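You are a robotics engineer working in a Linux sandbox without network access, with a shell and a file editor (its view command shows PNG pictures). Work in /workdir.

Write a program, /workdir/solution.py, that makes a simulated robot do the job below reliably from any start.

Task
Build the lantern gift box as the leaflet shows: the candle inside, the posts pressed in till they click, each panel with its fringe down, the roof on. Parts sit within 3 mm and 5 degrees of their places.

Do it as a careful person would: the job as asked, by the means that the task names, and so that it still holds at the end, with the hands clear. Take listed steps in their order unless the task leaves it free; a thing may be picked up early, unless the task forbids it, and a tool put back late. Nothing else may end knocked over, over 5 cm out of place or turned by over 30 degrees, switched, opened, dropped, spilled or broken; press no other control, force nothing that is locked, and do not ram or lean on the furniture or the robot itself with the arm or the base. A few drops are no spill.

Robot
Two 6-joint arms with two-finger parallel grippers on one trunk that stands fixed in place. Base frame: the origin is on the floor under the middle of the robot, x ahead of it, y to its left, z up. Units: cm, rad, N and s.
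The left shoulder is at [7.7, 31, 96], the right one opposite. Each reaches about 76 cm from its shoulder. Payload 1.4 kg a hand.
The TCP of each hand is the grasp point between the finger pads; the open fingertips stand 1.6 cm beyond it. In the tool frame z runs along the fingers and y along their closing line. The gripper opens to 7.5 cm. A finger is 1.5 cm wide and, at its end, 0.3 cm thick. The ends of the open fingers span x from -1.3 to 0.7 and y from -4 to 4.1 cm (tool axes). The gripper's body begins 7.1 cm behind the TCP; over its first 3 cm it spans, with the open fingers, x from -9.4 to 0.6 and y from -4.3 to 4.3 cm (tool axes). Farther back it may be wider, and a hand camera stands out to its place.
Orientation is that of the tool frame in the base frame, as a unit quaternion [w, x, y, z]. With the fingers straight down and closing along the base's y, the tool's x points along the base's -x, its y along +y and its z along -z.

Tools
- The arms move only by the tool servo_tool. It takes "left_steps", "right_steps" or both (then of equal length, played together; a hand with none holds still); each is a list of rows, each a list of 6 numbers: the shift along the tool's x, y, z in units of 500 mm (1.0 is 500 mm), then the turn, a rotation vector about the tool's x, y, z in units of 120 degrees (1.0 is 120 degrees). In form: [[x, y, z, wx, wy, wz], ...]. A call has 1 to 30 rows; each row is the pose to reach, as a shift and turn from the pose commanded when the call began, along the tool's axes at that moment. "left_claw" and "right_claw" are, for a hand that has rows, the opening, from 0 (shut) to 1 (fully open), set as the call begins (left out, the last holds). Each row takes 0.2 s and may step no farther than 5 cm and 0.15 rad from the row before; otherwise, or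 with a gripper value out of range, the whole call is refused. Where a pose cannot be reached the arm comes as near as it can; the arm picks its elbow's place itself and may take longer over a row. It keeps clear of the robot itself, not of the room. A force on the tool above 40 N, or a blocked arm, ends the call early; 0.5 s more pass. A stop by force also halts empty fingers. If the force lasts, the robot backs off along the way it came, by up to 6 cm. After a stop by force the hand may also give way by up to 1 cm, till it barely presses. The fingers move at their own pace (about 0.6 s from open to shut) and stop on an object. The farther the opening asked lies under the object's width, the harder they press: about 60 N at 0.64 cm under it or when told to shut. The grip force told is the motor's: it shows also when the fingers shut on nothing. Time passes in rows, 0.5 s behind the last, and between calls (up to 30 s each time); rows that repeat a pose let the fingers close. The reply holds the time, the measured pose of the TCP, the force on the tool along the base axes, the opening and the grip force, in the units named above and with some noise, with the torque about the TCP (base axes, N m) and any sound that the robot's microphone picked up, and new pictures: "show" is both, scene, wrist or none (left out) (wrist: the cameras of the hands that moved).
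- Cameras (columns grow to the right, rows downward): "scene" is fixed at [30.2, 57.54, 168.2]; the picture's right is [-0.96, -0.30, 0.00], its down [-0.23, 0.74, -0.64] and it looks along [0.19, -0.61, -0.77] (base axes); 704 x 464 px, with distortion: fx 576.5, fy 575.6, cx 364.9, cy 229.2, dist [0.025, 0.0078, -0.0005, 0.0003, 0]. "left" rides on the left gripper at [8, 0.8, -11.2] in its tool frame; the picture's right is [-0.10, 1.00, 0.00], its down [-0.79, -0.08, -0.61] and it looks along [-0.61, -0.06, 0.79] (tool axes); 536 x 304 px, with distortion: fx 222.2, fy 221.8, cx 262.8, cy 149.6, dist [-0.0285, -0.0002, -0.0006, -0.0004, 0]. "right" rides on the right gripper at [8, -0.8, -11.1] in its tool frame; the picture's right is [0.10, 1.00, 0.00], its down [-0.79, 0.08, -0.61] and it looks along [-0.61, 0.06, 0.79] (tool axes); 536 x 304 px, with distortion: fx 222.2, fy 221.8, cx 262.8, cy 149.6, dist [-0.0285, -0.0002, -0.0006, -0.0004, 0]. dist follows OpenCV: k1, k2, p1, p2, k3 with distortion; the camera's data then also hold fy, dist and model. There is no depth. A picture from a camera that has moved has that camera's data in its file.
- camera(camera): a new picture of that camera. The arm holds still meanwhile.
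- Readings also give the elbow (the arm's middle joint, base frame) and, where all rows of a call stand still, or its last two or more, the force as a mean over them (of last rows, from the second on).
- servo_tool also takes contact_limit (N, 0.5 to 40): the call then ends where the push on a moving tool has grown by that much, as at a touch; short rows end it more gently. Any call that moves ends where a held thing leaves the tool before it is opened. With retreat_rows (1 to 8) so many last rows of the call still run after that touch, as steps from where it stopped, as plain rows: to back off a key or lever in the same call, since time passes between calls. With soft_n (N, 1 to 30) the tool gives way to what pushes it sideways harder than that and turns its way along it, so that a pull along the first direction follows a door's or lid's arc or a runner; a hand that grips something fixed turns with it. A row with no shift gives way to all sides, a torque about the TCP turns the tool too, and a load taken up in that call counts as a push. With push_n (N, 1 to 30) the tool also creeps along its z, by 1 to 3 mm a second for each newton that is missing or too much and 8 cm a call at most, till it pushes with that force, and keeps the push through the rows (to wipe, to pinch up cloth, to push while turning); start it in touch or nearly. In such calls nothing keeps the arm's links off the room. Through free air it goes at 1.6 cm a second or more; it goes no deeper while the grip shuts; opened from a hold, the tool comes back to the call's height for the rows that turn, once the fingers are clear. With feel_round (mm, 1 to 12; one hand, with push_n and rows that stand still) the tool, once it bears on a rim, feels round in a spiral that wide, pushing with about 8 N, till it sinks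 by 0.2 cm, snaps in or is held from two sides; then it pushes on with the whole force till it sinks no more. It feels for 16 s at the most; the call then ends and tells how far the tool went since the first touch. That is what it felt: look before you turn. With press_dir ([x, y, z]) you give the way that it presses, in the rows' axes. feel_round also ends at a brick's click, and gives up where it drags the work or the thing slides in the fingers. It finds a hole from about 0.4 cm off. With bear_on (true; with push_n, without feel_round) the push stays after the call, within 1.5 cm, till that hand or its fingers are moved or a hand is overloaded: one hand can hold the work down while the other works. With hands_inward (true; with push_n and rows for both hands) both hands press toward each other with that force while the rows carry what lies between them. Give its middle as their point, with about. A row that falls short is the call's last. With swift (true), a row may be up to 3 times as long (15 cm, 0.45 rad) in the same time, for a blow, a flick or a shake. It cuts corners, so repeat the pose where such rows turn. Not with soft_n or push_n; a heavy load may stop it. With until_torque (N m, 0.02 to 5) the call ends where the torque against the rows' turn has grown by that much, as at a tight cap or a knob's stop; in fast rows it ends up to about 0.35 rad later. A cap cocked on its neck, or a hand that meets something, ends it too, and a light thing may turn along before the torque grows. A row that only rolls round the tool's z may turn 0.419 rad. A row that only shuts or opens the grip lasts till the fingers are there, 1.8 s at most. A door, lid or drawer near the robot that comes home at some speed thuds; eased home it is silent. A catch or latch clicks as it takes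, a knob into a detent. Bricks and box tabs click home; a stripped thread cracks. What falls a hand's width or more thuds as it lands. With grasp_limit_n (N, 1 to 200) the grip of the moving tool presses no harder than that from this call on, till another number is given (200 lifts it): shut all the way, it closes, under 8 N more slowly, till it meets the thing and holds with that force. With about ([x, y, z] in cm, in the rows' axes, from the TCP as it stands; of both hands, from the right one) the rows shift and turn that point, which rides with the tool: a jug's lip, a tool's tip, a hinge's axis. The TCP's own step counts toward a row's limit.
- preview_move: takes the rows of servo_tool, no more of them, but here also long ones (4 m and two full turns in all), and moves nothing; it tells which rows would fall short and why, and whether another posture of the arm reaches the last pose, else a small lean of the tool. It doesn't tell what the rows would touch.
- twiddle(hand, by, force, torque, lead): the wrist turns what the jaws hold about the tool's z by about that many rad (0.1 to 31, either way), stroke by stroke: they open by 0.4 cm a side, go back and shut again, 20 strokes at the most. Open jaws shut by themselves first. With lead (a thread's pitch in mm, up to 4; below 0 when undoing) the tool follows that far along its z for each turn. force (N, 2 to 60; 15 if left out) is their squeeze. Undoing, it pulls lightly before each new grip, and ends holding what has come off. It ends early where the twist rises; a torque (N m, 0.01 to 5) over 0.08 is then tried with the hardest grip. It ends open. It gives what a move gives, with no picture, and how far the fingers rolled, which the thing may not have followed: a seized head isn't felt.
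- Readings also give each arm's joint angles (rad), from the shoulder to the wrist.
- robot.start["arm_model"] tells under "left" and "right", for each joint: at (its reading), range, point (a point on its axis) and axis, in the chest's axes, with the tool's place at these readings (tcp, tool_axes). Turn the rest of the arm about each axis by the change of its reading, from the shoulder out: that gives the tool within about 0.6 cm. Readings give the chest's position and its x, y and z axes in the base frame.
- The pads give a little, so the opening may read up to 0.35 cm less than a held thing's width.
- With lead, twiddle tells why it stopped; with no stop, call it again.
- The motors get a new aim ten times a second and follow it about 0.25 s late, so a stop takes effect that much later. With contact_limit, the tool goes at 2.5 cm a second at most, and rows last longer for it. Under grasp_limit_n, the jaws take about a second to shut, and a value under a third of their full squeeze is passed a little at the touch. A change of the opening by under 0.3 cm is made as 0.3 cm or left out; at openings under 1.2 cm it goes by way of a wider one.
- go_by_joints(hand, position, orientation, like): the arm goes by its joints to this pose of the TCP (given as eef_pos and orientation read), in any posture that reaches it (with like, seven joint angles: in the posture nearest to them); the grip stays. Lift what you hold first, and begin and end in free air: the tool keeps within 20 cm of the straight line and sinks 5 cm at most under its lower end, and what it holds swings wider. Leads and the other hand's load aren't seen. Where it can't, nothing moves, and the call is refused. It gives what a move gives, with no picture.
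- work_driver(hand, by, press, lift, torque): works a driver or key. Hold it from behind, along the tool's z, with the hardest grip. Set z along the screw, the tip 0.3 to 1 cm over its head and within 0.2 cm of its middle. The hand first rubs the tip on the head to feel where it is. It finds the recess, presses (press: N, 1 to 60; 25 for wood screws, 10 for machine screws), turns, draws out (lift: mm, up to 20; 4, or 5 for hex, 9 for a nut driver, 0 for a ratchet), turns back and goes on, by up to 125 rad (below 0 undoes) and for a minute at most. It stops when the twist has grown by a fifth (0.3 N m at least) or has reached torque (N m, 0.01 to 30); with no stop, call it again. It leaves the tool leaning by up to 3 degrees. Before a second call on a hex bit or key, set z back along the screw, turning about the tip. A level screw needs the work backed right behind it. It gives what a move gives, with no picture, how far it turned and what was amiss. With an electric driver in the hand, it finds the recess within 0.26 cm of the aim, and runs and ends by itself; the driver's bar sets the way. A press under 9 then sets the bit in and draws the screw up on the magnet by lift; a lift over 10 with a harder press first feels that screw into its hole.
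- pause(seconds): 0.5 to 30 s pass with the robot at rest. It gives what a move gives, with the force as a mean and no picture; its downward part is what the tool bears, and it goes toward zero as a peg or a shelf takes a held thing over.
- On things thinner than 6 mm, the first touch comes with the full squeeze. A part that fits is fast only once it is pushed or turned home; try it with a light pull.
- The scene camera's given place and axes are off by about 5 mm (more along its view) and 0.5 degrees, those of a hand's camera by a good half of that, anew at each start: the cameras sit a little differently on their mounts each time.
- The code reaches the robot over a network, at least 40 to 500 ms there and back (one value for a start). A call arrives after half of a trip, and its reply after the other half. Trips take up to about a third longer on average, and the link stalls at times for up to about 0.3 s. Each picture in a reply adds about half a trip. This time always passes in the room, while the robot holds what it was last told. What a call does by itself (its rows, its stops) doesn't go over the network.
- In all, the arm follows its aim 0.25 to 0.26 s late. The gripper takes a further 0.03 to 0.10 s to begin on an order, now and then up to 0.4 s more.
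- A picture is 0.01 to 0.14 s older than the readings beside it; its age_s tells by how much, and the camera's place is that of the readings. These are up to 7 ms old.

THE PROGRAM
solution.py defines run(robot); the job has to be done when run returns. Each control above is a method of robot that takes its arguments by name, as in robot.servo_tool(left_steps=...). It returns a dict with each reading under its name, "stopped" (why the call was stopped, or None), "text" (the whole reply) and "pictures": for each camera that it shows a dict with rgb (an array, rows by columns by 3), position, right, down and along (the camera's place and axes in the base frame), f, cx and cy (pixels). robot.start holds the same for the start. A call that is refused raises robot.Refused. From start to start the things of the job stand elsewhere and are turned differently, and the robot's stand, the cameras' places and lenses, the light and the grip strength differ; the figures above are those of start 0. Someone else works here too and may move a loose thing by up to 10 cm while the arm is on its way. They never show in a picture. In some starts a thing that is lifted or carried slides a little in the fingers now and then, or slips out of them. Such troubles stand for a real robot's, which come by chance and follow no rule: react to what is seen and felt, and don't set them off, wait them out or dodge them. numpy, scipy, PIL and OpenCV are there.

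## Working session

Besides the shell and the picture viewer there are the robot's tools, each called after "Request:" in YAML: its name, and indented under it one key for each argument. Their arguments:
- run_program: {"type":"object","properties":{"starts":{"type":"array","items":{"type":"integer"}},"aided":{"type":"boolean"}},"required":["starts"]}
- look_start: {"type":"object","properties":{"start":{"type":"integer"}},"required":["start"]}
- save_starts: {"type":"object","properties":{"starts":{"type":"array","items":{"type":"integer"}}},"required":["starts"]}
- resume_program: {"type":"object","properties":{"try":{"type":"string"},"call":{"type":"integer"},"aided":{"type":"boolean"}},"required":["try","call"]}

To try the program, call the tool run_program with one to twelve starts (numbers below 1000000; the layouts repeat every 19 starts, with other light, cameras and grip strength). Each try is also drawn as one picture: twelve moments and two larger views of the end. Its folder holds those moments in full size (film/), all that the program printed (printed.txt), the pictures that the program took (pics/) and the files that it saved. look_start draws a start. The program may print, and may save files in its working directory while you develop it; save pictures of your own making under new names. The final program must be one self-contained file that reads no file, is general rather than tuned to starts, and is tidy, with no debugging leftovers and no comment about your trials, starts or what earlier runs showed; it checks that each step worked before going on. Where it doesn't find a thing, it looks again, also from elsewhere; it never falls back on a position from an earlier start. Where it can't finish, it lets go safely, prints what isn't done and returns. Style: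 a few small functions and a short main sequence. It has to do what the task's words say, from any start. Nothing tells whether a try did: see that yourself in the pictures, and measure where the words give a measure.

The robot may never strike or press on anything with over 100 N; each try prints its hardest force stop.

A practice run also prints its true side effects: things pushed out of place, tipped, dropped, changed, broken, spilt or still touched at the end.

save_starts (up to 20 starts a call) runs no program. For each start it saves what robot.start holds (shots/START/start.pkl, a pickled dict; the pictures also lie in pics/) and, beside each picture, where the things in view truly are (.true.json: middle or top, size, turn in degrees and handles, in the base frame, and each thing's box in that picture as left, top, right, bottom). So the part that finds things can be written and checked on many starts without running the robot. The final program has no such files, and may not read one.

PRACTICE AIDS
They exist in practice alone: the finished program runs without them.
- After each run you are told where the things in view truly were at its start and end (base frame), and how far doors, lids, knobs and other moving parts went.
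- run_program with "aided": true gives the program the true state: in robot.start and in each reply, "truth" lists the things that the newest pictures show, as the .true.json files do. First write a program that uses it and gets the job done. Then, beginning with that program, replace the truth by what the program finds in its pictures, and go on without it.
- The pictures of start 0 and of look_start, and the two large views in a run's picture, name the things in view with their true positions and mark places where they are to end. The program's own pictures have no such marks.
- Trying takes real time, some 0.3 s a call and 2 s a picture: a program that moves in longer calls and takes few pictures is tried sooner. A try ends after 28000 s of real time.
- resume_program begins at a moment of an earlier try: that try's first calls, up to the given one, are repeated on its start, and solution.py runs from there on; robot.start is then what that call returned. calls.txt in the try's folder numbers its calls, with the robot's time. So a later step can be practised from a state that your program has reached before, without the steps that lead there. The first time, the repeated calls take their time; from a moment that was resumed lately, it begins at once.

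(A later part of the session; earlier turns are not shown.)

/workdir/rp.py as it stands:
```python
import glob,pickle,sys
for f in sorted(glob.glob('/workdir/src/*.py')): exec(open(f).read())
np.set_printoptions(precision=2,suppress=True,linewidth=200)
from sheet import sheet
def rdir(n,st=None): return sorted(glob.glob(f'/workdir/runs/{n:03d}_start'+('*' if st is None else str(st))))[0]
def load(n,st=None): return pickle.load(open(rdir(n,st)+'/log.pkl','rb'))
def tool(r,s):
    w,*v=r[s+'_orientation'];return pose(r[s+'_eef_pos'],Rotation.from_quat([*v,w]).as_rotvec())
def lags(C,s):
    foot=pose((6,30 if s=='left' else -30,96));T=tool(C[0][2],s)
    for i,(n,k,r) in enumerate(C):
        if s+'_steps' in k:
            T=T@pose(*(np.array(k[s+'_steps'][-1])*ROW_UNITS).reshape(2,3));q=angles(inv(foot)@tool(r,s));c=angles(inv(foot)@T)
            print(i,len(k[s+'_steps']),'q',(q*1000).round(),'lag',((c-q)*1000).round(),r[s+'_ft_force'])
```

```bash
cd /workdir && ls && wc -l src/*.py solution.py && cat mk.sh && cat ok.py && cat brief.sh
```

```text
a.py
ba.py
bias.py
bias2.py
bias3.py
brief.sh
crop.py
dbg.py
dev.py
dry.py
e.py
e_full.py
ed.py
ev.py
explib.py
fr.py
ka.py
kin.py
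lg.py
mk.sh
mock.py
ok.py
p1.py
pics
raw.py
reach.py
replay.py
rp.py
runs
sheet.py
shots
show.sh
solution.py
src
src_015
src_018
src_019
src_020
src_027
src_029
src_030
src_031
src_033
src_old
start0
t1.py
t10.py
t11.py
t12.py
t13.py
t14.py
t15.py
t16.py
t17.py
t18.py
t19.py
t19b.py
t2.py
t20.py
t21.py
t22.py
t23.py
t24.py
t25.py
t26.py
t3.py
t4.py
t5.py
t6.py
t7.py
t8.py
t9.py
tab.py
tk.py
tr.py
tx.py
v
vis0.py
   150 src/1_geometry.py
    71 src/2_filter.py
   224 src/3_vision.py
   211 src/4_arm.py
   222 src/5_bench.py
   168 src/6_plan.py
   256 src/7_job.py
  1379 solution.py
  2681 total
#!/bin/bash
# mk.sh [experiment.py] : builds solution.py with the debug wrapper; mk.sh final : without
cd /workdir
if [ "$1" = final ]; then cat src/*.py | grep -v '#D$' > solution.py; else cat src/*.py $1 dbg.py > solution.py; fi
# ok.py RUN : from the truth of an aided run, every part's last seen place in the base's frame
exec(open('rp.py').read())
for d in sorted(glob.glob(f'runs/{int(sys.argv[1]):03d}_start*')):
    C=pickle.load(open(d+'/log.pkl','rb'))[0];seen={};hold={}
    for n,k,r in C:
        T=r.get('truth') or [];T=T.get('things',[]) if isinstance(T,dict) else T
        B=[t for t in T if t['name']=='lantern base']
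        for t in T:
            if t['name'] in('panel rack','post stand'): hold.setdefault(t['name'],[t,t])[1]=t
            if B and t['name'] in('lantern post','lantern panel','battery candle','lantern roof'):
                p=moved(inv(pose(B[0]['centre'],Z*np.radians(B[0]['yaw']))),np.array(t['centre']));cell=(p[:2]/4.6).round()
                if abs(p[:2]).max()<5.5 and p[2]<dict(post=6.5,panel=7,candle=4.5,roof=15)[t['name'].split()[1]]:
                    seen[t['name'].split()[1],*cell]=(norm(np.r_[p[:2]-cell*4.6,p[2]-dict(post=5.5,panel=6,candle=3.3,roof=13.9)[t['name'].split()[1]]]),t['tilt'])
    print(d[5:],len(seen),'worst %.2f cm tilt %d'%tuple(np.max(list(seen.values()),0)),*['%s %.1fcm %d°'%(k[6:] if k[1]=='a' else k[5:],norm(np.subtract(a['centre'],b['centre'])),b['yaw']-a['yaw']) for k,(a,b) in hold.items()])
#!/bin/bash
# brief.sh run : one line per part
for d in /workdir/runs/*${1}_start${2:-*}; do echo "== $(basename $d)"; awk '/^PLAN/{if(l)print l; l=$2" "$4" "substr($5,1,1)$8($9=="install"?"":" "$9)":"} /hover/{l=l" H"} /felt/{l=l"f"} /press/{l=l"p"} /left at/{l=l" "$NF} /TROUBLE|Error|^calls|held thing|passed its/{if(l)print l; l=""; print substr($0,1,110)} END{print l}' $d/out.txt | paste -sd'|' ; done
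```

```bash
cd /workdir && cat src/1_geometry.py src/2_filter.py src/3_vision.py
```

```text
"""Builds the lantern gift box: candle, four posts, four panels, roof.

The base is first brought to where both arms reach it well. Every part is then carried upright, as it
stands on the table or in its holder, so that the panels keep their fringes down. A "source" is a thing
that supplies parts: the stand, the rack, the candle or the roof.

One Kalman filter holds the places of all things and the errors of both arms and all cameras.
It is fed with the edges of known shapes in the pictures. Units: cm, rad, N.
"""
from collections import namedtuple
from contextlib import suppress
from copy import deepcopy
from functools import lru_cache
from itertools import product

import cv2
import numpy as np
from numpy.linalg import inv, norm
from scipy.spatial import ConvexHull
from scipy.spatial.transform import Rotation

X, Y, Z = np.eye(3)
QUARTER = np.pi / 2
TABLE, TABLE_EDGE = 74.0, 25.0


class Trouble(Exception):
    """A step did not work."""


# ---------------------------------------------------------------- frames

def pose(shift=(0, 0, 0), turn=(0, 0, 0)):
    T = np.eye(4)
    T[:3, :3] = cv2.Rodrigues(np.array(turn, float))[0]
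    T[:3, 3] = shift
    return T


def twist(T):
    return np.r_[T[:3, 3], Rotation.from_matrix(T[:3, :3]).as_rotvec()]


def moved(T, points):
    return points @ T[:3, :3].T + T[:3, 3]


def adjoint(T):
    R = T[:3, :3]
    return np.block([[R, np.cross(T[:3, 3], R.T).T], [0 * R, R]])


def yaw(T):
    return np.arctan2(T[1, 0], T[0, 0])


def raised(T, height):
    return pose(height * Z) @ T


def turns(count, whole=2 * np.pi):
    return [pose(turn=whole * k / count * Z) for k in range(count)]


def grid(xs, ys):
    return np.array([(x, y, 0) for x in xs for y in ys])


# ---------------------------------------------------------------- shapes

BLUE, RED, MAROON, DARK, WOOD, GOLD, CREAM, BROWN, WAX, IVORY, HAND = range(11)
TINT = np.array([[.50, .62, .76], [.62, .11, .15], [.26, .04, .07], [.09, .06, .07], [.66, .56, .42],
                 [.62, .48, .17], [.53, .45, .33], [.31, .20, .12], [.68, .67, .62], [.72, .66, .53], [0, 0, 0]])
LATITUDE = np.array([.08, .6, .6, .5, .14, .4, .2, .2, .1, .2, 1])
CORNERS = np.array([(1, 1), (-1, 1), (-1, -1), (1, -1)])


class Solid:
    """The convex body between two rings of corners, with points along its edges."""

    def __init__(self, lower, upper, top, side=None):
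        self.corners = np.vstack([lower, upper])
        self.planes = np.unique(ConvexHull(self.corners).equations.round(6), axis=0)
        self.colours = np.where(self.planes[:, 2] > .5, top, top if side is None else side)
        starts = np.vstack([lower, upper, lower])
        spans = np.vstack([np.roll(lower, 1, 0), np.roll(upper, 1, 0), upper]) - starts
        self.outline = np.array([[*(start + span * (i + 1) / (n + 1)), *span / norm(span)]
                                 for start, span in zip(starts, spans)
                                 for n in [int(norm(span) / .33) + (.25 < norm(span) < .33) * 2] for i in range(n)])


def distance(points, solids):
    """How far the nearest of the points is from the solids."""
    return min(np.c_[points @ solid.planes[:, :3].T + solid.planes[:, 3], points - solid.corners.max(0),
                     solid.corners.min(0) - points].max(1).min(initial=9) for solid in solids)


def ring(wide, deep, z, at=(0, 0)):
    return np.c_[CORNERS * (wide, deep) / 2 + at, [z] * 4]


def circle(radius, z):
    angles = np.arange(16) * np.pi / 8
    return np.c_[radius * np.cos(angles), radius * np.sin(angles), [z] * 16]


def box(wide, deep, low, high, *colours, at=(0, 0)):
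    return Solid(ring(wide, deep, low, at), ring(wide, deep, high, at), *colours)


def taper(low_width, low, high_width, high, colour):
    return Solid(ring(low_width, low_width, low), ring(high_width, high_width, high), colour)


def turned(colour, *profile):
    """A round body with these pairs of radius and height."""
    return [Solid(circle(*lower), circle(*upper), colour) for lower, upper in zip(profile, profile[1:])]


DECK, FLOOR, SOCKET, POST, TENON, PANEL, RIM = 2.4, 1.6, 4.6, 10.0, 1.4, 9.7, .8
WALLS = [((4.1, 12.56), (s * 4.23, 0)) for s in (1, -1)] + [((12.56, 4.1), (0, s * 4.23)) for s in (1, -1)]
SLOPES = [((7, .96), (5, 1.5)), ((5, 1.5), (3, 2.45)), ((3, 2.45), (1.3, 3.95))]
SHAPES = {
    'base': [box(13.58, 13.58, .32, .98, DARK), box(4.4, 4.4, .98, FLOOR, GOLD),
             *[box(*size, .98, DECK, RED, MAROON, at=at) for size, at in WALLS],
             *[box(1.22, 1.22, 2.3, DECK + .005, DARK, at=at) for at in CORNERS * SOCKET]],
    'stand': [box(10, 10, 0, 2.2, WOOD)],
    'rack': [box(10, 13.9, 0, 2.4, BROWN)],
    'candle': turned(WAX, (1.66, 0), (2.05, .4), (2.05, 3.7)) + turned(GOLD, (.3, 3.4), (.5, 4.3), (.1, 5.6)),
    'post': [box(1.8, 1.8, 0, POST - .15, DARK), box(1.07, 1.07, .15 - TENON, 0, WOOD)],
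    'panel': [box(8.1, .3, 0, PANEL, IVORY, CREAM)],
    'roof': [box(12.4, 12.4, 0, RIM, DARK), box(14, 14, RIM, .96, RED),
             *[taper(2 * a, low, 2 * b, high, RED) for (a, low), (b, high) in SLOPES],
             *[Solid(*[ring(.22, .22, z + .07, corner * (a - .1)) for a, z in slope], GOLD)
               for corner, slope in product(CORNERS, SLOPES)],
             *turned(GOLD, (.9, 4.2), (.6, 4.95), (1.05, 5), (1.05, 6.5), (.4, 7))],
}
PERIOD = {'base': QUARTER, 'stand': QUARTER, 'rack': np.pi, 'candle': .3, 'post': QUARTER, 'panel': np.pi, 'roof': QUARTER}

# How a part is handled: the height, headings and lean of its grip; its symmetry; the fingers' opening, closed width and
# force; how much it may shift in them; the height to come from; the aim needed; how deep it sinks into its seat, from
# what depth on it has entered; and the forces that press it home.
Way = namedtuple('Way', 'grip headings lean symmetry opening width squeeze give approach tolerance sinks entered presses')
WAYS = {
    'base': Way(FLOOR, 4, .17, 4, 6, 4.1, 200, 1, 2.4, .4, 0, 0, ()),
    'candle': Way(3.1, 12, .17, 12, 6.5, 4, 25, 1, 5, .25, DECK - FLOOR, .3, ()),
    'post': Way(4.8, 4, .26, 4, 3.8, 1.72, 200, 1, 7.7, .25, TENON, .3, (12, 20, 28, 36)),
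    'panel': Way(PANEL - 1.5, 2, .17, 2, 2, .21, 200, .3, 4, .2, POST, .8, ()),
    'roof': Way(6.1, 12, .17, 4, 4.5, 2.05, 200, 1, 4, .2, RIM, .3, ()),
}


# ---------------------------------------------------------------- the filter and what it tracks

class Filter:
    """The errors of all frames, with their covariance."""

    def __init__(self):
        self.x, self.P = np.zeros(0), np.zeros((0, 0))

    def add(self, spread):
        first = len(self.x)
        self.x, self.P = np.pad(self.x, (0, len(spread))), np.pad(self.P, (0, len(spread)))
        self.P[first:, first:] = np.diag(np.square(spread))
        return slice(first, len(self.x))

    def fade(self, slot, keep, spread):
        self.x[slot] *= keep
        self.P[slot] *= keep
        self.P[:, slot] *= keep
        self.P[slot, slot] += (1 - keep ** 2) * np.diag(np.square(spread))


class Thing:
    """A frame that stands in the room or rides on another one."""

    def __init__(self, state, kind, parent=None, local=None, spread=(0,) * 6):
        self.state, self.kind, self.parent, self.local = state, kind, parent, local
        self.slot = state.add(spread)
        self.solids = SHAPES.get(kind, [])
        self.outline = np.vstack([np.zeros((0, 6))] + [solid.outline for solid in self.solids])
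        self.foot = np.array([corner for solid in self.solids[:1] for corner in solid.corners[:len(solid.corners) // 2]])
        self.match = self.seen = None
        self.parts, self.bad_grasps, self.drawn = [self], [], 0 * Z
        self.holes = [(parent, local)] if parent else []
        self.lost = local is None

    def pose(self):
        error = self.state.x[self.slot]
        T = self.local @ pose(error[:3], error[3:])
        return self.parent.pose() @ T if self.parent else T

    def jacobian(self):
        J = self.parent.jacobian() if self.parent else np.zeros((6, len(self.state.x)))
        J[:, self.slot] = adjoint(self.pose())
        return J

    def put(self, parent, local, spread):
        self.parent, self.local, self.lost = parent, local, False
        self.state.fade(self.slot, 0, spread)

    def lose(self):
        self.put(None, self.pose(), free(0, 0))
        self.lost = True

    def loosen(self, spread, about=None):
        """Admits that the thing may have moved, along its own axes or those of the given frame."""
        A = np.eye(6) if about is None else adjoint(inv(self.pose()) @ about)
        self.state.P[self.slot, self.slot] += A * np.square(spread) @ A.T

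    def root(self):
        return self.parent.root() if isinstance(self.parent, Thing) else self


def flat(shift, turn):
    """The spread of something that stays on its support."""
    return (shift, shift, 0, 0, 0, turn)


def free(shift, turn):
    return (shift,) * 3 + (turn,) * 3


# ---------------------------------------------------------------- seeing

class View:
    """One picture, white-balanced on the table, and what hides things in it."""

    def __init__(self, picture, camera, blinds):
        self.camera, self.blinds = camera, blinds
        self.focal = np.array([picture['f'], picture.get('fy', picture['f'])])
        self.centre = np.array([picture['cx'], picture['cy']])
        self.lens = np.array(picture.get('dist', np.zeros(5)), float)
        image = picture['rgb'].astype(np.float32) / 255
        r, g, b = cv2.split(cv2.blur(image, (5, 5)))
        table = (b > 1.15 * r) & (b < 2.2 * r) & (g > r) & (b > g) & (b > .25)
        if table.mean() > .02:
            image *= TINT[BLUE] / np.median(image[table], 0)
        self.tones, self.linear, self.soft = tones(image), image ** 2.2, cv2.GaussianBlur(image, (0, 0), 1.2)
        self.image = image  #D
        self.size = np.array(image.shape[1::-1])

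    def project(self, points):
        local = moved(inv(self.camera.pose()), points)
        x = local[..., :2] / np.maximum(local[..., 2:], .1)
        r2 = np.minimum((x * x).sum(-1, keepdims=True), 4)
        k1, k2, p1, p2 = self.lens[:4]
        x = x * (1 + k1 * r2 + k2 * r2 * r2 + 2 * (p1 * x[..., 1:] + p2 * x[..., :1])) + r2 * [p2, p1]
        return x * self.focal + self.centre

    def rays(self, pixels):
        x = cv2.undistortPoints(((pixels - self.centre) / self.focal).reshape(-1, 1, 2), np.eye(3), self.lens)
        rays = np.c_[x[:, 0], np.ones(len(x))] @ self.camera.pose()[:3, :3].T
        return rays / norm(rays, axis=1, keepdims=True)

    def shows(self, pixels):
        return ((pixels > 4) & (pixels < self.size - 5)).all(-1)

    def likeness(self, pixels, colours):
        """From 0 to 1: how like these colours the picture is at these pixels."""
        ratio = np.log((sample(self.soft, pixels) + .06) / (TINT[colours] + .06))
        hue = np.square(np.diff(ratio)).sum(-1) / LATITUDE[colours] ** 2
        return np.exp(-(hue + (ratio.mean(-1) / .6) ** 2) / 2)

    def bare(self, things):
        """The share of these things at which the picture shows the bare table."""
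        pixels = self.project(np.vstack([moved(thing.pose(), .75 * solid.outline[:, :3] + .25 * solid.corners.mean(0))
                                         for thing in things for solid in thing.solids]))
        pixels = pixels[self.shows(pixels)]
        return (self.likeness(pixels, BLUE) > .4).mean() if len(pixels) else 0


def tones(colours):
    """Colours on a scale on which shade counts for less than hue."""
    logs = np.log(colours + .3)
    return logs - .4 * logs.mean(-1, keepdims=True)


def sample(image, pixels):
    grid = pixels.reshape(len(pixels), -1, 2).astype(np.float32)
    colours = cv2.remap(image, grid, None, cv2.INTER_LINEAR, borderMode=cv2.BORDER_REPLICATE)
    return colours.reshape(pixels.shape[:-1] + image.shape[2:])


def cast(eye, rays, bodies):
    """Distance and colour of what each ray meets first."""
    depth, colour = np.full(len(rays), 1e3), np.full(len(rays), BLUE)
    for solids, T in bodies:
        origin, local = moved(inv(T), eye), rays @ T[:3, :3]
        for solid in solids:
            middle = solid.corners.mean(0)
            beside = norm(middle - origin) ** 2 - (local @ (middle - origin)) ** 2
            near = np.flatnonzero(beside < np.square(solid.corners - middle).sum(1).max())
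            slope = solid.planes[:, :3] @ local[near].T + 1e-12
            reach = -(solid.planes @ np.r_[origin, 1])[:, None] / slope
            entries = np.where(slope < 0, reach, -1e3)
            entry, leave = entries.max(0), np.where(slope > 0, reach, 1e3).min(0)
            hit = (entry > 0) & (entry < leave) & (entry < depth[near])
            depth[near[hit]], colour[near[hit]] = entry[hit], solid.colours[entries.argmax(0)[hit]]
    return depth, colour


class Edges:
    """The points of a thing's outline that should show a change of colour in a view."""

    def __init__(self, view, thing, bodies):
        self.view, self.thing = view, thing
        T, eye = thing.pose(), view.camera.pose()[:3, 3]
        points = moved(T, thing.outline[:, :3])
        pixels = view.project(points)
        along = view.project(points + .01 * thing.outline[:, 3:] @ T[:3, :3].T) - pixels
        normal = along[:, ::-1] * (1, -1) / (norm(along, axis=1, keepdims=True) + 1e-12)
        index = np.flatnonzero(view.shows(pixels))
        sides, self.sure = np.zeros((0, 4), int), np.zeros(0, bool)
        if len(index):
            rays = view.rays(pixels[index, None] + normal[index, None] * np.c_[[-1.8, -.15, .15, 1.8]])
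            depth, sides = (a.reshape(-1, 4) for a in cast(eye, rays, bodies))
            flip = depth[:, 2] < depth[:, 1]
            sides[flip], normal[index[flip]] = sides[flip, ::-1], -normal[index[flip]]
            inner, front, behind, outer = sides.T
            good = ((inner == front) & (behind == outer) & (front != behind) & (front != HAND)
                    & ((behind != HAND) | (front == IVORY)) & (depth[:, 1:3].min(1) > norm(points[index] - eye, axis=1) - .4))
            ground = eye + rays[::4] * (eye[2] - TABLE) / np.maximum(-rays[::4, 2:], 1e-3)
            self.sure = ((behind != BLUE) | ((ground[:, 0] < 76) & (abs(ground[:, 1]) < 62)))[good]
            index, sides = index[good], sides[good]
        step = tones(TINT[sides[:, 2]]) - tones(TINT[sides[:, 1]])
        self.index, self.normal, self.colour = index, normal[index], sides[:, 1]
        self.step = step / norm(step, axis=1, keepdims=True)

    def locate(self):
        """The points' pixels, and how these move with the errors in the filter."""
        points = moved(self.thing.pose(), self.thing.outline[self.index, :3])
        pixels, *nudged = self.view.project(points + np.vstack([0 * X, X, Y, Z])[:, None] * 1e-3)
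        slope = np.stack([(other - pixels) * 1e3 for other in nudged], 2)
        by_twist = np.concatenate([slope, np.cross(points[:, None], slope)], 2)
        return pixels, by_twist @ (self.thing.jacobian() - self.view.camera.jacobian())

    def measure(self, pixels, reach):
        """How far off the nearest fitting edge in the picture lies, and how clear it is."""
        def profile(image, offsets):
            line = pixels[:, None] + self.normal[:, None] * offsets[..., None]
            return sum(sample(image, line + k * self.normal[:, None, ::-1] * (1, -1)) for k in (-1, 0, 1)) / 3

        offsets = np.arange(-reach - 1.5, reach + 1.6, .5)
        colours = profile(self.view.tones, offsets)
        change = colours[:, 4:] - colours[:, :-4]
        rise = np.maximum((change * self.step[:, None]).sum(2), 0) ** 2 / (norm(change, axis=2) + 1e-6)
        like = self.view.likeness(pixels[:, None] + self.normal[:, None] * offsets[:, None], self.colour[:, None])
        rise = np.maximum(rise, .25 * (like[:, :-4] - like[:, 4:]))
        peaks = rise[:, 1:-1] * (rise[:, 1:-1] >= rise[:, :-2]) * (rise[:, 1:-1] > rise[:, 2:])
        best = (np.sqrt(peaks) * np.exp(-(offsets[3:-3] / reach) ** 2)).argmax(1)
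        off, clear = offsets[3:-3][best], np.clip((peaks[np.arange(len(best)), best] - .035) / .09, 0, 1)
        offsets = np.arange(-3.5, 3.6, .5)
        around = offsets - np.c_[[-.5, 0, .5]]
        for _ in range(2):
            change = around * np.exp(-around ** 2 / 1.3) @ profile(self.view.linear, off[:, None] + offsets)
            left, middle, right = (change * change[:, 1:2]).sum(2).T
            off = off + np.clip((right - left) / 4 / np.maximum(2 * middle - left - right, 1e-9), -.6, .6)
        return off, clear


def best_guess(state, edges):
    """Tries many errors that the filter allows and returns the one that lays the edges best."""
    pixels, J = (np.concatenate(parts) for parts in zip(*[e.locate() for e in edges]))
    normal, step = np.vstack([e.normal for e in edges]), np.vstack([e.step for e in edges])
    some = np.linspace(0, len(pixels) - 1, 160).astype(int)
    pixels, J, normal, step = pixels[some], J[some], normal[some], step[some]
    across = np.einsum('ni,nik->nk', normal, J)
    variance, modes = np.linalg.eigh(across @ state.P @ across.T)
    wide = variance > len(some)
    if not wide.any():
        return 0
    basis = state.P @ across.T @ modes[:, wide] / np.sqrt(variance[wide])
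    size = np.sqrt(variance[wide] / len(some))
    random, soft = np.random.default_rng(0), tones(edges[0].view.soft)
    tries = random.normal(size=(int(min(3000, 100 * size.prod())), len(size))) * 1.4
    for _ in range(3):
        at = pixels + (J @ basis @ tries.T).transpose(2, 0, 1)
        rise = ((sample(soft, at + 1.5 * normal) - sample(soft, at - 1.5 * normal)) * step).sum(2)
        best = tries[np.argsort(.002 * np.square(tries).sum(1) - rise.clip(-.1, .15).mean(1))[:10]]
        tries = np.vstack([best, best.repeat(25, 0) + random.normal(size=(250, len(size))) * 1.5 / size])
    return basis @ best[0]


def fit(view, group, things):
    """Moves the filter so that the group's edges lie on the picture's. Returns which of their points do."""
    state = group[0].state
    start = state.x.copy()

    def visible():
        bodies = view.blinds + [(thing.solids, thing.pose()) for thing in things]
        return [e for e in (Edges(view, thing, bodies) for thing in group) if len(e.index)]

    edges = visible()
    if sum(len(e.index) for e in edges) < 15:
        return []
    state.x += best_guess(state, edges)
    for reach in (4, 3, 2, 2):
        edges = visible() or edges if reach > 2 else edges
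        weight, pull, hits = np.zeros_like(state.P), 0, []
        for e in edges:
            pixels, J = e.locate()
            off, clear = e.measure(pixels, reach)
            J = np.einsum('ni,nik->nk', e.normal, J)
            weighted = J.T * clear / (1 + (off / (.25 * reach)) ** 2)
            weight, pull = weight + weighted @ J, pull + weighted @ off
            hits.append(((abs(off) < 1) & (clear > .3))[e.sure])
        after = np.linalg.solve(np.eye(len(start)) + state.P @ weight, state.P)
        state.x = start + after @ (pull + weight @ (state.x - start))
    state.P = (after + after.T) / 2
    for e, hit in zip(edges, hits):
        e.thing.match = hit.mean() if len(hit) >= 10 else None
    hits = np.concatenate(hits)
    return hits


def agreement(view, bodies, T, shifts):
    """How well the picture's colours agree with these bodies standing on the table at T, for each shift."""
    corners = np.vstack([moved(local, solid.corners) for solids, local in bodies for solid in solids])
    cloud = np.random.default_rng(0).uniform(corners.min(0) - (2, 2, 0), corners.max(0) + (2, 2, 0), (400, 3))
    eye = view.camera.pose()[:3, 3]
    rays = moved(T, cloud) - eye
    rays /= norm(rays, axis=1, keepdims=True)
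    depth, colours = cast(eye, rays, [(solids, T @ local) for solids, local in bodies])
    depth = np.minimum(depth, (eye[2] - TABLE) / np.maximum(-rays[:, 2], .01))
    pixels = view.project(eye + rays * depth[:, None] + shifts[:, None])
    like = np.where(view.shows(pixels), view.likeness(pixels, colours), .2)
    weights = (colours != BLUE) / np.sqrt(np.bincount(colours)[colours])
    return like @ weights / (weights.sum() + 1e-9) * (.5 + like[:, colours == BLUE].mean(1) / 2)


def search(view, bodies, cells, heading, period, taken):
    """The poses near a heading, away from the taken places, at which these bodies look most like the picture."""
    def best(places, angles, steps):
        shifts, found = grid(steps, steps), []
        for place in places:
            poses = [pose(place, (heading - period / 2) * Z) @ turn for turn in turns(angles, period)]
            vacant = (norm((place + shifts)[:, None] - np.reshape(taken, (-1, 3)), axis=2) > 7).all(1)
            scores = np.array([agreement(view, bodies, T, shifts) for T in poses]) * vacant
            k, shift = np.unravel_index(scores.argmax(), scores.shape)
            found.append((scores.max(), pose(shifts[shift]) @ poses[k]))
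        return sorted(found, key=lambda hit: -hit[0])

    coarse = best(cells[view.shows(view.project(cells))], 2, np.arange(-6, 6, 1.5))
    return best([T[:3, 3] for _, T in coarse[:4]], int(period / .2), np.arange(-2.1, 2.2, .7))
```

```bash
cd /workdir && cat src/4_arm.py src/5_bench.py
```

```text
# ---------------------------------------------------------------- arms

LINKS = [(0, 0, 0), (2, 0, 0), (0, 0, 26.4), (-6, 0, 24.5), (0, 0, 7.4), (0, 0, 0)]
AXES = np.array([Z, Y, Y, Y, -X, Z])
TCP, HAND_MIDDLE, HAND_EYE = pose((4.4, 0, 16.63)), (-4.4, 0, -12), (8, 0, -11.2)
LOWEST, HIGHEST = np.array([-2.4, -1.4, .4, -1.53, -1.53, -2.05]), np.array([2.4, 2.05, 3.05, 1.53, 1.53, 2.05])
STIFFNESS, PLAY, FRICTION, TOUCH = np.repeat([8000, 1000], 3), np.repeat([1 / 7000, 1 / 1800], 3), .032, 3.5
WOBBLE = free(.1, .003)
RUN_UP = np.array([.02, -.02, -.02, .04, -.03, .03])
ROW_UNITS = np.repeat([50, 2 * np.pi / 3], 3)


def frames(q):
    """The frames of the six joints and of the tool, from the arm's foot."""
    chain = [np.eye(4)]
    for link, axis, angle in zip(LINKS, AXES, q):
        chain.append(chain[-1] @ pose(link, axis * angle))
    return np.array(chain[1:] + [chain[-1] @ TCP])


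def angles(T):
    """The joint angles that put the tool at T, from the arm's foot."""
    wrist = (T @ inv(TCP))[:3, 3]
    swing = np.arctan2(wrist[1], wrist[0])
    R = pose(turn=-swing * Z)[:3, :3] @ T[:3, :3]
    side, pitch = np.arcsin(R[1, 2].clip(-1, 1)), np.arctan2(R[0, 2], -R[2, 2])
    out = norm(wrist[:2]) - LINKS[1][0] - LINKS[4][2] * np.sin(pitch)
    up = wrist[2] + LINKS[4][2] * np.cos(pitch)
    upper, fore = norm(LINKS[2]), norm(LINKS[3])
    bend = np.arccos(np.clip((out ** 2 + up ** 2 - upper ** 2 - fore ** 2) / (2 * upper * fore), -1, 1))
    shoulder = np.arctan2(out, up) - np.arctan2(fore * np.sin(bend), upper + fore * np.cos(bend))
    elbow = bend + np.arctan2(-LINKS[3][0], LINKS[3][2])
    return np.array([swing, shoulder, elbow, np.pi - pitch - shoulder - elbow, side, np.arctan2(R[1, 0], R[1, 1])])


def levers(q, point):
    """How a point of the tool frame shifts and turns with each joint."""
    chain = frames(q)
    axes = np.einsum('nij,nj->ni', chain[:6, :3, :3], AXES)
    return np.c_[np.cross(axes, moved(chain[6], np.array(point)) - chain[:6, :3, 3]), axes]


def leeway(q):
    """How far the joints are from their ends, or the hand's camera from the trunk and the shoulder."""
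    ahead, _, up = eye = moved(frames(q)[6], np.array(HAND_EYE))
    return min((q - LOWEST).min(), (HIGHEST - q).min(), max(ahead - 13.5, up + 9) / 25, (norm(eye) - 9.5) / 25)


def pressing(q, point, force):
    """The aim at which the springy joints press a point of the tool frame down with this force."""
    return q - force * levers(q, point)[:, 2] / STIFFNESS


def between(a, b, step):
    """Motor angles from a to b, so close that the tool goes at most a step from one to the next."""
    change = twist(inv(frames(a)[6]) @ frames(b)[6])
    if norm(change[:3]) < step and norm(change[3:]) < .035 * step + .01 and abs(b - a).max() < .2:
        return [b]
    return between(a, (a + b) / 2, step) + between((a + b) / 2, b, step)


def pointing(heading, lean):
    """The tool with its fingers down, leaning so that they point toward the heading."""
    return pose(turn=heading * Z) @ pose(turn=(np.pi - lean) * Y)


def camera_pose(picture):
    T = pose(picture['position'])
    T[:3, :3] = Rotation.from_matrix(np.c_[picture['right'], picture['down'], picture['along']]).as_matrix()
    return T


@lru_cache
def hand_solids(opening, margin):
    """Fingers, knuckles, wrist and body in the tool frame."""
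    def finger(side, z, far, thick):
        middle = ((.7 + far) / 2, side * (opening + thick) / 2)
        return ring(.7 - far + 2 * margin, thick + 2 * margin, z, middle)

    fingers = [Solid(finger(side, -7.1, -7, 2.2), finger(side, 1.6 + margin, -.75, .3), HAND) for side in (1, -1)]
    return fingers + [box(5.4, opening + 4.4, -7.1, -4.5, HAND, at=(-6.7, 0)), box(8, 8, -26, -10, HAND, at=(-4.4, 0)),
                      box(10 + 2 * margin, max(10, opening + 5), -10, margin - 7.1, HAND, at=(-4.4, 0))]


class Arm:
    """An arm whose true pose follows from its motor angles and the errors in the filter."""

    def __init__(self, robot, state, side):
        self.robot, self.state, self.side = robot, state, side
        self.foot = pose(np.add(robot.start['chest position'], (6, 30 if side == 'left' else -30, 0)))
        self.slot = state.add((.03,) * 3 + (.06,) * 3 + (3e-4,) * 6 + free(1, .01) + WOBBLE)
        self.q = np.zeros(6)
        self.read(robot.start)
        self.command, self.lag, self.load, self.move, self.snapped = self.q, np.zeros(6), None, None, False
        mount = inv(self.foot @ frames(self.q)[6]) @ camera_pose(robot.start['pictures'][side])
        self.camera = Thing(state, 'camera', self, mount, free(.25, .005))

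    def read(self, reply):
        w, *vector = reply[self.side + '_orientation']
        q = angles(inv(self.foot) @ pose(reply[self.side + '_eef_pos'], Rotation.from_quat([*vector, w]).as_rotvec()))
        self.state.fade(slice(self.slot.stop - 6, self.slot.stop), np.exp(-norm(q - self.q) / .7), WOBBLE)
        self.q, self.opening, self.reply = q, reply[self.side + '_width'], reply
        self.push = np.r_[reply[self.side + '_ft_force'], 100 * np.array(reply[self.side + '_wrist_torque'])]

    def errors(self, q):
        """What the joints, the foot and the tool are off by near these motor angles."""
        offset, flex, foot, tool = self.state.x[self.slot].reshape(4, 6)
        return offset + flex * levers(q, HAND_MIDDLE)[:, 2], self.foot @ pose(foot[:3], foot[3:]), pose(tool[:3], tool[3:])

    def pose(self, q=None):
        q = self.q if q is None else q
        joints, foot, tool = self.errors(q)
        return foot @ frames(q + joints)[6] @ tool

    def plumb(self):
        """The tool's frame, turned about the fingers' closing line till it stands upright."""
        T = self.pose()
        return T @ pose(turn=np.arctan(T[2, 0] / T[2, 2]) * Y)

    def solve(self, T):
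        joints, foot, tool = self.errors(angles(inv(self.foot) @ T))
        return angles(inv(foot) @ T @ inv(tool)) - joints

    def jacobian(self):
        offset, flex, foot, tool = np.arange(self.slot.start, self.slot.stop).reshape(4, 6)
        joints, base, _ = self.errors(self.q)
        J = np.zeros((6, len(self.state.x)))
        J[:, offset] = np.transpose([adjoint(T)[:, 3:] @ axis for T, axis in zip(base @ frames(self.q + joints), AXES)])
        J[:, flex] = J[:, offset] * levers(self.q, HAND_MIDDLE)[:, 2]
        J[:, foot], J[:, tool] = adjoint(base), adjoint(self.pose())
        return J

    def call(self, rows, **options):
        """Sends rows to the robot. Returns why it stopped early, if it did."""
        reply = self.robot.servo_tool(**{self.side + '_steps': rows}, **options)
        self.read(reply)
        self.snapped |= 'snap' in reply.get('heard', '')
        stopped = reply['stopped'] or ('out of reach' if 'reach' in reply['text'] else None)
        if stopped:
            self.command = self.q if 'measured' in stopped else self.q + self.lag
        if self.load and ('left the tool' in (stopped or '') or self.opening < .4 * WAYS[self.load.kind].width):
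            part, self.load = self.load, None
            part.lose()
            raise Trouble(f'the {part.kind} slipped out')
        return stopped

    def follow(self, path, step=3.5, **options):
        """Moves through these motor angles. Returns why it stopped early, if it did."""
        commands = [self.command]
        for q in path:
            commands += between(commands[-1], np.clip(q + self.lag, LOWEST, HIGHEST), step)
        for first in range(1, len(commands), 30):
            part, back = commands[first:first + 30], inv(frames(self.command)[6])
            self.command = part[-1]
            stopped = self.call([(twist(back @ frames(q)[6]) / ROW_UNITS).tolist() for q in part], **options)
            if stopped:
                return stopped
        return None

    def aim(self):
        return self.pose(self.command - self.lag)

    def line(self, T, step=1.5, **options):
        """Moves the tool straight to T."""
        start = self.aim()
        change = twist(inv(start) @ T)
        count = int(norm(change[:3]) / 1.2) + 1
        path = [self.solve(start @ pose(*(change * (i + 1) / count).reshape(2, 3))) for i in range(count)]
        return self.follow(path, step, **options)

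    def held(self):
        """The load's pose in the tool frame."""
        return inv(self.pose()) @ self.load.pose() if self.load else np.eye(4)

    def miss(self, T):
        """How far the foot of the load, or the empty grip, is from where it would be with the tool at T."""
        points = moved(self.held(), self.load.foot) if self.load else np.array([4 * Y, -4 * Y])
        return norm((moved(T, points) - moved(self.pose(), points)) * (1, 1, .4), axis=1).max()

    def arrive(self, q):
        """Comes to rest with every joint arriving from the same side, so that friction always acts alike."""
        stopped = 'out of reach' if leeway(q) < 0 else self.follow([q + RUN_UP * share for share in (1, 1, .6, .3, .1, 0, 0)])
        if stopped:
            raise Trouble(stopped)

    def settle(self, T, within):
        """Comes to rest at T, learning how far the motors trail in free air. Beyond friction, the command is at fault."""
        q = self.solve(T)
        for gain in (1, .7, .5):
            self.arrive(q)
            if self.push[2] > TOUCH:
                break
            self.lag = self.lag + gain * np.clip(q - self.q, -.02, .02)
            if abs(self.lag).max() > FRICTION:
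                self.command, self.lag = self.command - self.lag, np.zeros(6)
            if self.miss(T) < within:
                break

    def grip(self, opening, force=200):
        self.call([[0] * 6], **{self.side + '_claw': opening / 7.5}, grasp_limit_n=force)

    def press(self, force):
        self.follow([pressing(self.q, self.held()[:3, 3], share * force) for share in (.5, 1, 1, 1, .5, 0)])

    def feel(self):
        """Feels round for the hole under the load. If that ends with the push still on, the push is taken off."""
        if not self.call([[0] * 6] * 3, push_n=10, feel_round=12, press_dir=(-self.pose()[2, :3]).tolist()):
            self.command = self.q - PLAY * (levers(self.q, 0 * Z) @ self.push)
            self.follow([self.q] * 2)


# ---------------------------------------------------------------- the workbench: looking and moving about

UPRIGHT = free(.04, .006)
SLIDE = np.array([.2, .04, .8, .01, .08, .02])
HAND_CAMERA = box(6, 5, -15, -9, HAND, at=(8.5, 0))
CELLS = grid(np.arange(30, 72, 11), np.arange(-50, 56, 11)) + TABLE * Z
LOOKOUTS = [(30, 30, -.3), (32, 16, -.9), (36, 12, .1), (30, 38, .3), (22, 24, -.2), (38, 28, -.6), (24, 8, -.6)]
Fit = namedtuple('Fit', 'score share local x P')


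class Bench:
    """Both arms and all things on the table."""

    def __init__(self, robot):
        self.robot, self.state = robot, Filter()
        self.arms = [Arm(robot, self.state, side) for side in ('left', 'right')]
        self.camera = Thing(self.state, 'camera', None, camera_pose(robot.start['pictures']['scene']), free(.5, .009))
        self.base, self.stand, self.rack, self.roof, self.candle = self.loose = [
            Thing(self.state, kind) for kind in ('base', 'stand', 'rack', 'roof', 'candle')]
        self.posts = [Thing(self.state, 'post', self.stand, pose((x, y, 2.2)), UPRIGHT) for x, y in CORNERS * 2.8]
        self.panels = [Thing(self.state, 'panel', self.rack, pose((0, y, .8)), UPRIGHT) for y in (-5.55, -1.85, 1.85, 5.55)]
        self.stand.parts, self.rack.parts = self.posts, self.panels
        self.all, self.busy = self.loose + self.posts + self.panels, set(self.arms)

    def things(self):
        return [thing for thing in self.all if not thing.root().lost]

    def group(self, root):
        return [thing for thing in self.all if thing.root() is root]

    def contents(self, holder):
        """What stands in a holder, from front to back."""
        return sorted(self.group(holder)[1:], key=lambda part: part.pose()[0, 3])

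    def left(self, source):
        return [part for part in source.parts if self.base not in (part, part.parent)]

    def nearest(self, thing):
        return min(self.arms, key=lambda arm: norm((thing.pose() - arm.foot)[:2, 3]))

    def trial(self, view, root, spread, T=None, handicap=0):
        """What a fit would give if the thing had moved so much, or stood at T."""
        x, P, local, lost = self.state.x.copy(), self.state.P.copy(), root.local, root.lost
        if T is None:
            root.loosen(spread, root.parent and root.parent.plumb())
        else:
            root.put(None, T, spread)
        hits = fit(view, self.group(root), self.things())
        share = np.mean(hits) if len(hits) >= 15 else None
        result = Fit(share - handicap * (1 + 80 / len(hits)) if share else 0, share, root.local, self.state.x, self.state.P)
        self.state.x, self.state.P, root.local, root.lost = x, P, local, lost
        return result

    def elsewhere(self, view, root):
        """Trials in the holes that the thing was over, and at the free places where the picture looks like it."""
        bodies = [(thing.solids, np.eye(4) if thing is root else thing.local) for thing in self.group(root)]
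        taken = [thing.pose()[:3, 3] for thing in self.things() if thing.parent is None and thing is not root]
        cells = CELLS if root.local is None else CELLS[norm((CELLS - root.pose()[:3, 3])[:, :2], axis=1) < 25]
        heading = 0 if root.local is None else yaw(root.pose())
        places = [] if root in self.posts + self.panels else search(view, bodies, cells, heading, PERIOD[root.kind], taken)
        return ([self.trial(view, root, flat(.15, .02), holder.pose() @ local, handicap=.1) for holder, local in root.holes]
                + [self.trial(view, root, flat(1, .1), T, handicap=.16) for score, T in places if score > .3])

    def follow(self, view, root):
        """Fits a thing and all that rides on it to the view, first as if it had kept still."""
        trials, bare = [], 1
        if not root.lost:
            spread = SLIDE if root.parent else np.array(flat(.6, .06))
            trials, bare = [self.trial(view, root, .03 * spread)], view.bare(self.group(root))
            if trials[0].share is None:
                return
            if trials[0].share < (.88 if root.parent else .75):
                trials.append(self.trial(view, root, spread, handicap=.05))
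        if not root.parent and bare > .12 and all(trial.score < .6 for trial in trials):
            trials += self.elsewhere(view, root)
        if root.parent: say('    trials', np.array([t.share for t in trials]))  #D
        best = max(trials, key=lambda trial: trial.score, default=None)
        if best and best.score > .4:
            root.lost, (_, root.seen, root.local, self.state.x, self.state.P) = False, best
        elif not root.parent and bare > .5:
            root.lost = True

    def look(self, arm=None):
        """Takes a picture and corrects all that it shows."""
        if arm:
            arm.call([[0] * 6], show='wrist')
        picture = arm.reply['pictures'][arm.side] if arm else self.robot.camera(camera='scene')['pictures']['scene']
        blinds = [(hand_solids(each.opening, .4), each.pose()) for each in self.arms]
        view = View(picture, arm.camera if arm else self.camera, blinds)
        for root in sorted((thing for thing in self.all if thing.root() is thing), key=lambda thing: thing.lost):
            root.seen = None
            self.follow(view, root)
        return view

    def survey(self, arm, lookouts):
        side = np.sign(arm.foot[1, 3])
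        for x, y, heading in lookouts:
            with suppress(Trouble):
                self.travel(arm, pose((x, side * y, 98)) @ pointing(side * heading, .35))
            self.look(arm)

    def locate(self, thing):
        """Looks for a lost thing from everywhere."""
        if thing.lost:
            self.rest()
            self.look()
        for arm, lookout in product(self.arms, LOOKOUTS):
            if thing.lost:
                self.survey(arm, [lookout])
        if thing.lost:
            raise Trouble(f'the {thing.kind} is nowhere to be seen')

    def obstacles(self, ignore):
        return [thing for thing in self.things() if thing not in ignore and thing.root().parent is None]

    def room(self, points, ignore=()):
        """How far these points are from all things on the table."""
        local = [(moved(inv(thing.pose()), points), thing.solids) for thing in self.obstacles(ignore)]
        return min((distance(at[norm(at, axis=1) < 16], solids) for at, solids in local), default=9)

    def hand_room(self, T, opening, ignore):
        """How far a hand at T is from all things on the table."""
        edges = [moved(inv(T) @ thing.pose(), thing.outline[:, :3]) for thing in self.obstacles(ignore)]
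        inward = distance(np.vstack(edges), hand_solids(opening, 0) + [HAND_CAMERA]) if edges else 9
        return min(inward, self.room(moved(T, hand_points(opening)), ignore))

    def move(self, arm, goal):
        """Goes up, across and down to the goal, no higher than it takes to clear everything."""
        start, points, routes = arm.aim(), hand_points(arm.opening), []
        sag = np.clip((start - arm.pose())[2, 3], 0, 3)
        if arm.load:
            points = np.vstack([points, moved(arm.held(), arm.load.outline[::2, :3])])
        for level in max(start[2, 3], goal[2, 3]) + np.arange(0, 22, 2):
            up, down = climb(arm, start, level), climb(arm, goal, level)[::-1]
            sweep = [moved(arm.pose(q), points) - sag * Z for q in [up[-1]] + between(up[-1], down[0], 3)]
            gap = min(min(self.room(at), at[:, 2].min() - TABLE + 1) for at in sweep)
            routes.append((gap, up[2::2] + [up[-1], down[0]] + down[1:]))
            if gap > 3:
                break
        self.busy.add(arm)
        stopped = arm.follow(max(routes, key=lambda route: route[0])[1])
        if stopped:
            raise Trouble(stopped)

    def rest(self, but=None):
        """Parks the arms at the sides."""
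        for arm in self.arms:
            if arm in self.busy and arm is not but:
                outward = pose(turn=.95 * np.sign(arm.foot[1, 3]) * Z)
                self.move(arm, arm.foot @ outward @ pose((27, 0, 4)) @ pointing(0, .35))
                self.busy.remove(arm)

    def travel(self, arm, goal):
        self.rest(but=arm)
        self.move(arm, goal)

    def showings(self, arm, other):
        """How well the other hand's camera would see a load from the side, with the poses of both hands."""
        T, shows = arm.load.pose(), [(0, arm.aim())]
        unrolled = T @ pose(2 * Z, arm.q[5] * Z) @ inv(arm.held())
        if leeway(arm.solve(unrolled)) > .05 and self.hand_room(unrolled, arm.opening, ()) > 2:
            shows.append((.25, unrolled))
        for turn, away, (cost, shown) in product(np.arange(-.9, 1, .3), (22, 28, 34), shows):
            heading = np.arctan2(*(T - other.foot)[1::-1, 3]) + turn
            ahead = pose(turn=heading * Z)[:3, 0]
            goal = pose(T[:3, 3] - away * ahead + 13 * Z) @ pointing(heading, .6)
            gap = norm(np.linspace(arm.foot[:2, 3], T[:2, 3]) - goal[:2, 3], axis=1).min()
            if leeway(other.solve(goal)) > .1 and goal[0, 3] > 22 and gap > 18:
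                yield abs(ahead @ shown[:3, 1]) - .02 * away - .2 * abs(turn) - cost, shown, goal

    def witness(self, arm):
        """Looks with the other hand's camera how a load has slid in the fingers. Only a clear view is believed."""
        other, start = self.arms[arm is self.arms[0]], arm.aim()
        _, shown, goal = max(self.showings(arm, other), key=lambda showing: showing[0], default=(0, None, None))
        if goal is None:
            return
        self.move(arm, shown)
        self.look(arm)
        other.grip(7.5)
        with suppress(Trouble):
            self.move(other, goal)
        before = self.state.x.copy(), self.state.P.copy()
        for doubt in (.1, 1, 1, 1):
            arm.load.loosen(doubt * (SLIDE + (.6, 0, 0, 0, 0, 0)), arm.plumb())
            self.look(other)
            if (arm.load.seen or 0) > .8:
                break
        else:
            self.state.x, self.state.P = before
        self.travel(arm, start)

    def align(self, arm, goal, within):
        """Settles at a goal that depends on what is seen, till what is seen agrees."""
        for _ in range(4):
            arm.settle(goal(), within)
            self.look(arm)
            if arm.miss(goal()) < within:
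                break


def climb(arm, T, level):
    """Motor angles that take the tool straight up to a level, leaning where it would else not reach."""
    path, foot = [arm.solve(T)], arm.held()[:3, 3]
    while T[2, 3] < level - .5:
        T = raised(T, 1.5)
        for _ in range(12):
            if leeway(arm.solve(T)) > .04:
                break
            pivot = pose(moved(T, foot))
            outward = np.cross(pivot[:3, 3] - arm.foot[:3, 3], Z)
            T = pivot @ pose(turn=.04 * outward / norm(outward)) @ inv(pivot) @ T
        else:
            break
        path.append(arm.solve(T))
    return path


@lru_cache
def hand_points(opening):
    return np.vstack([solid.outline[::4, :3] for solid in hand_solids(opening, 0) + [HAND_CAMERA]])
```

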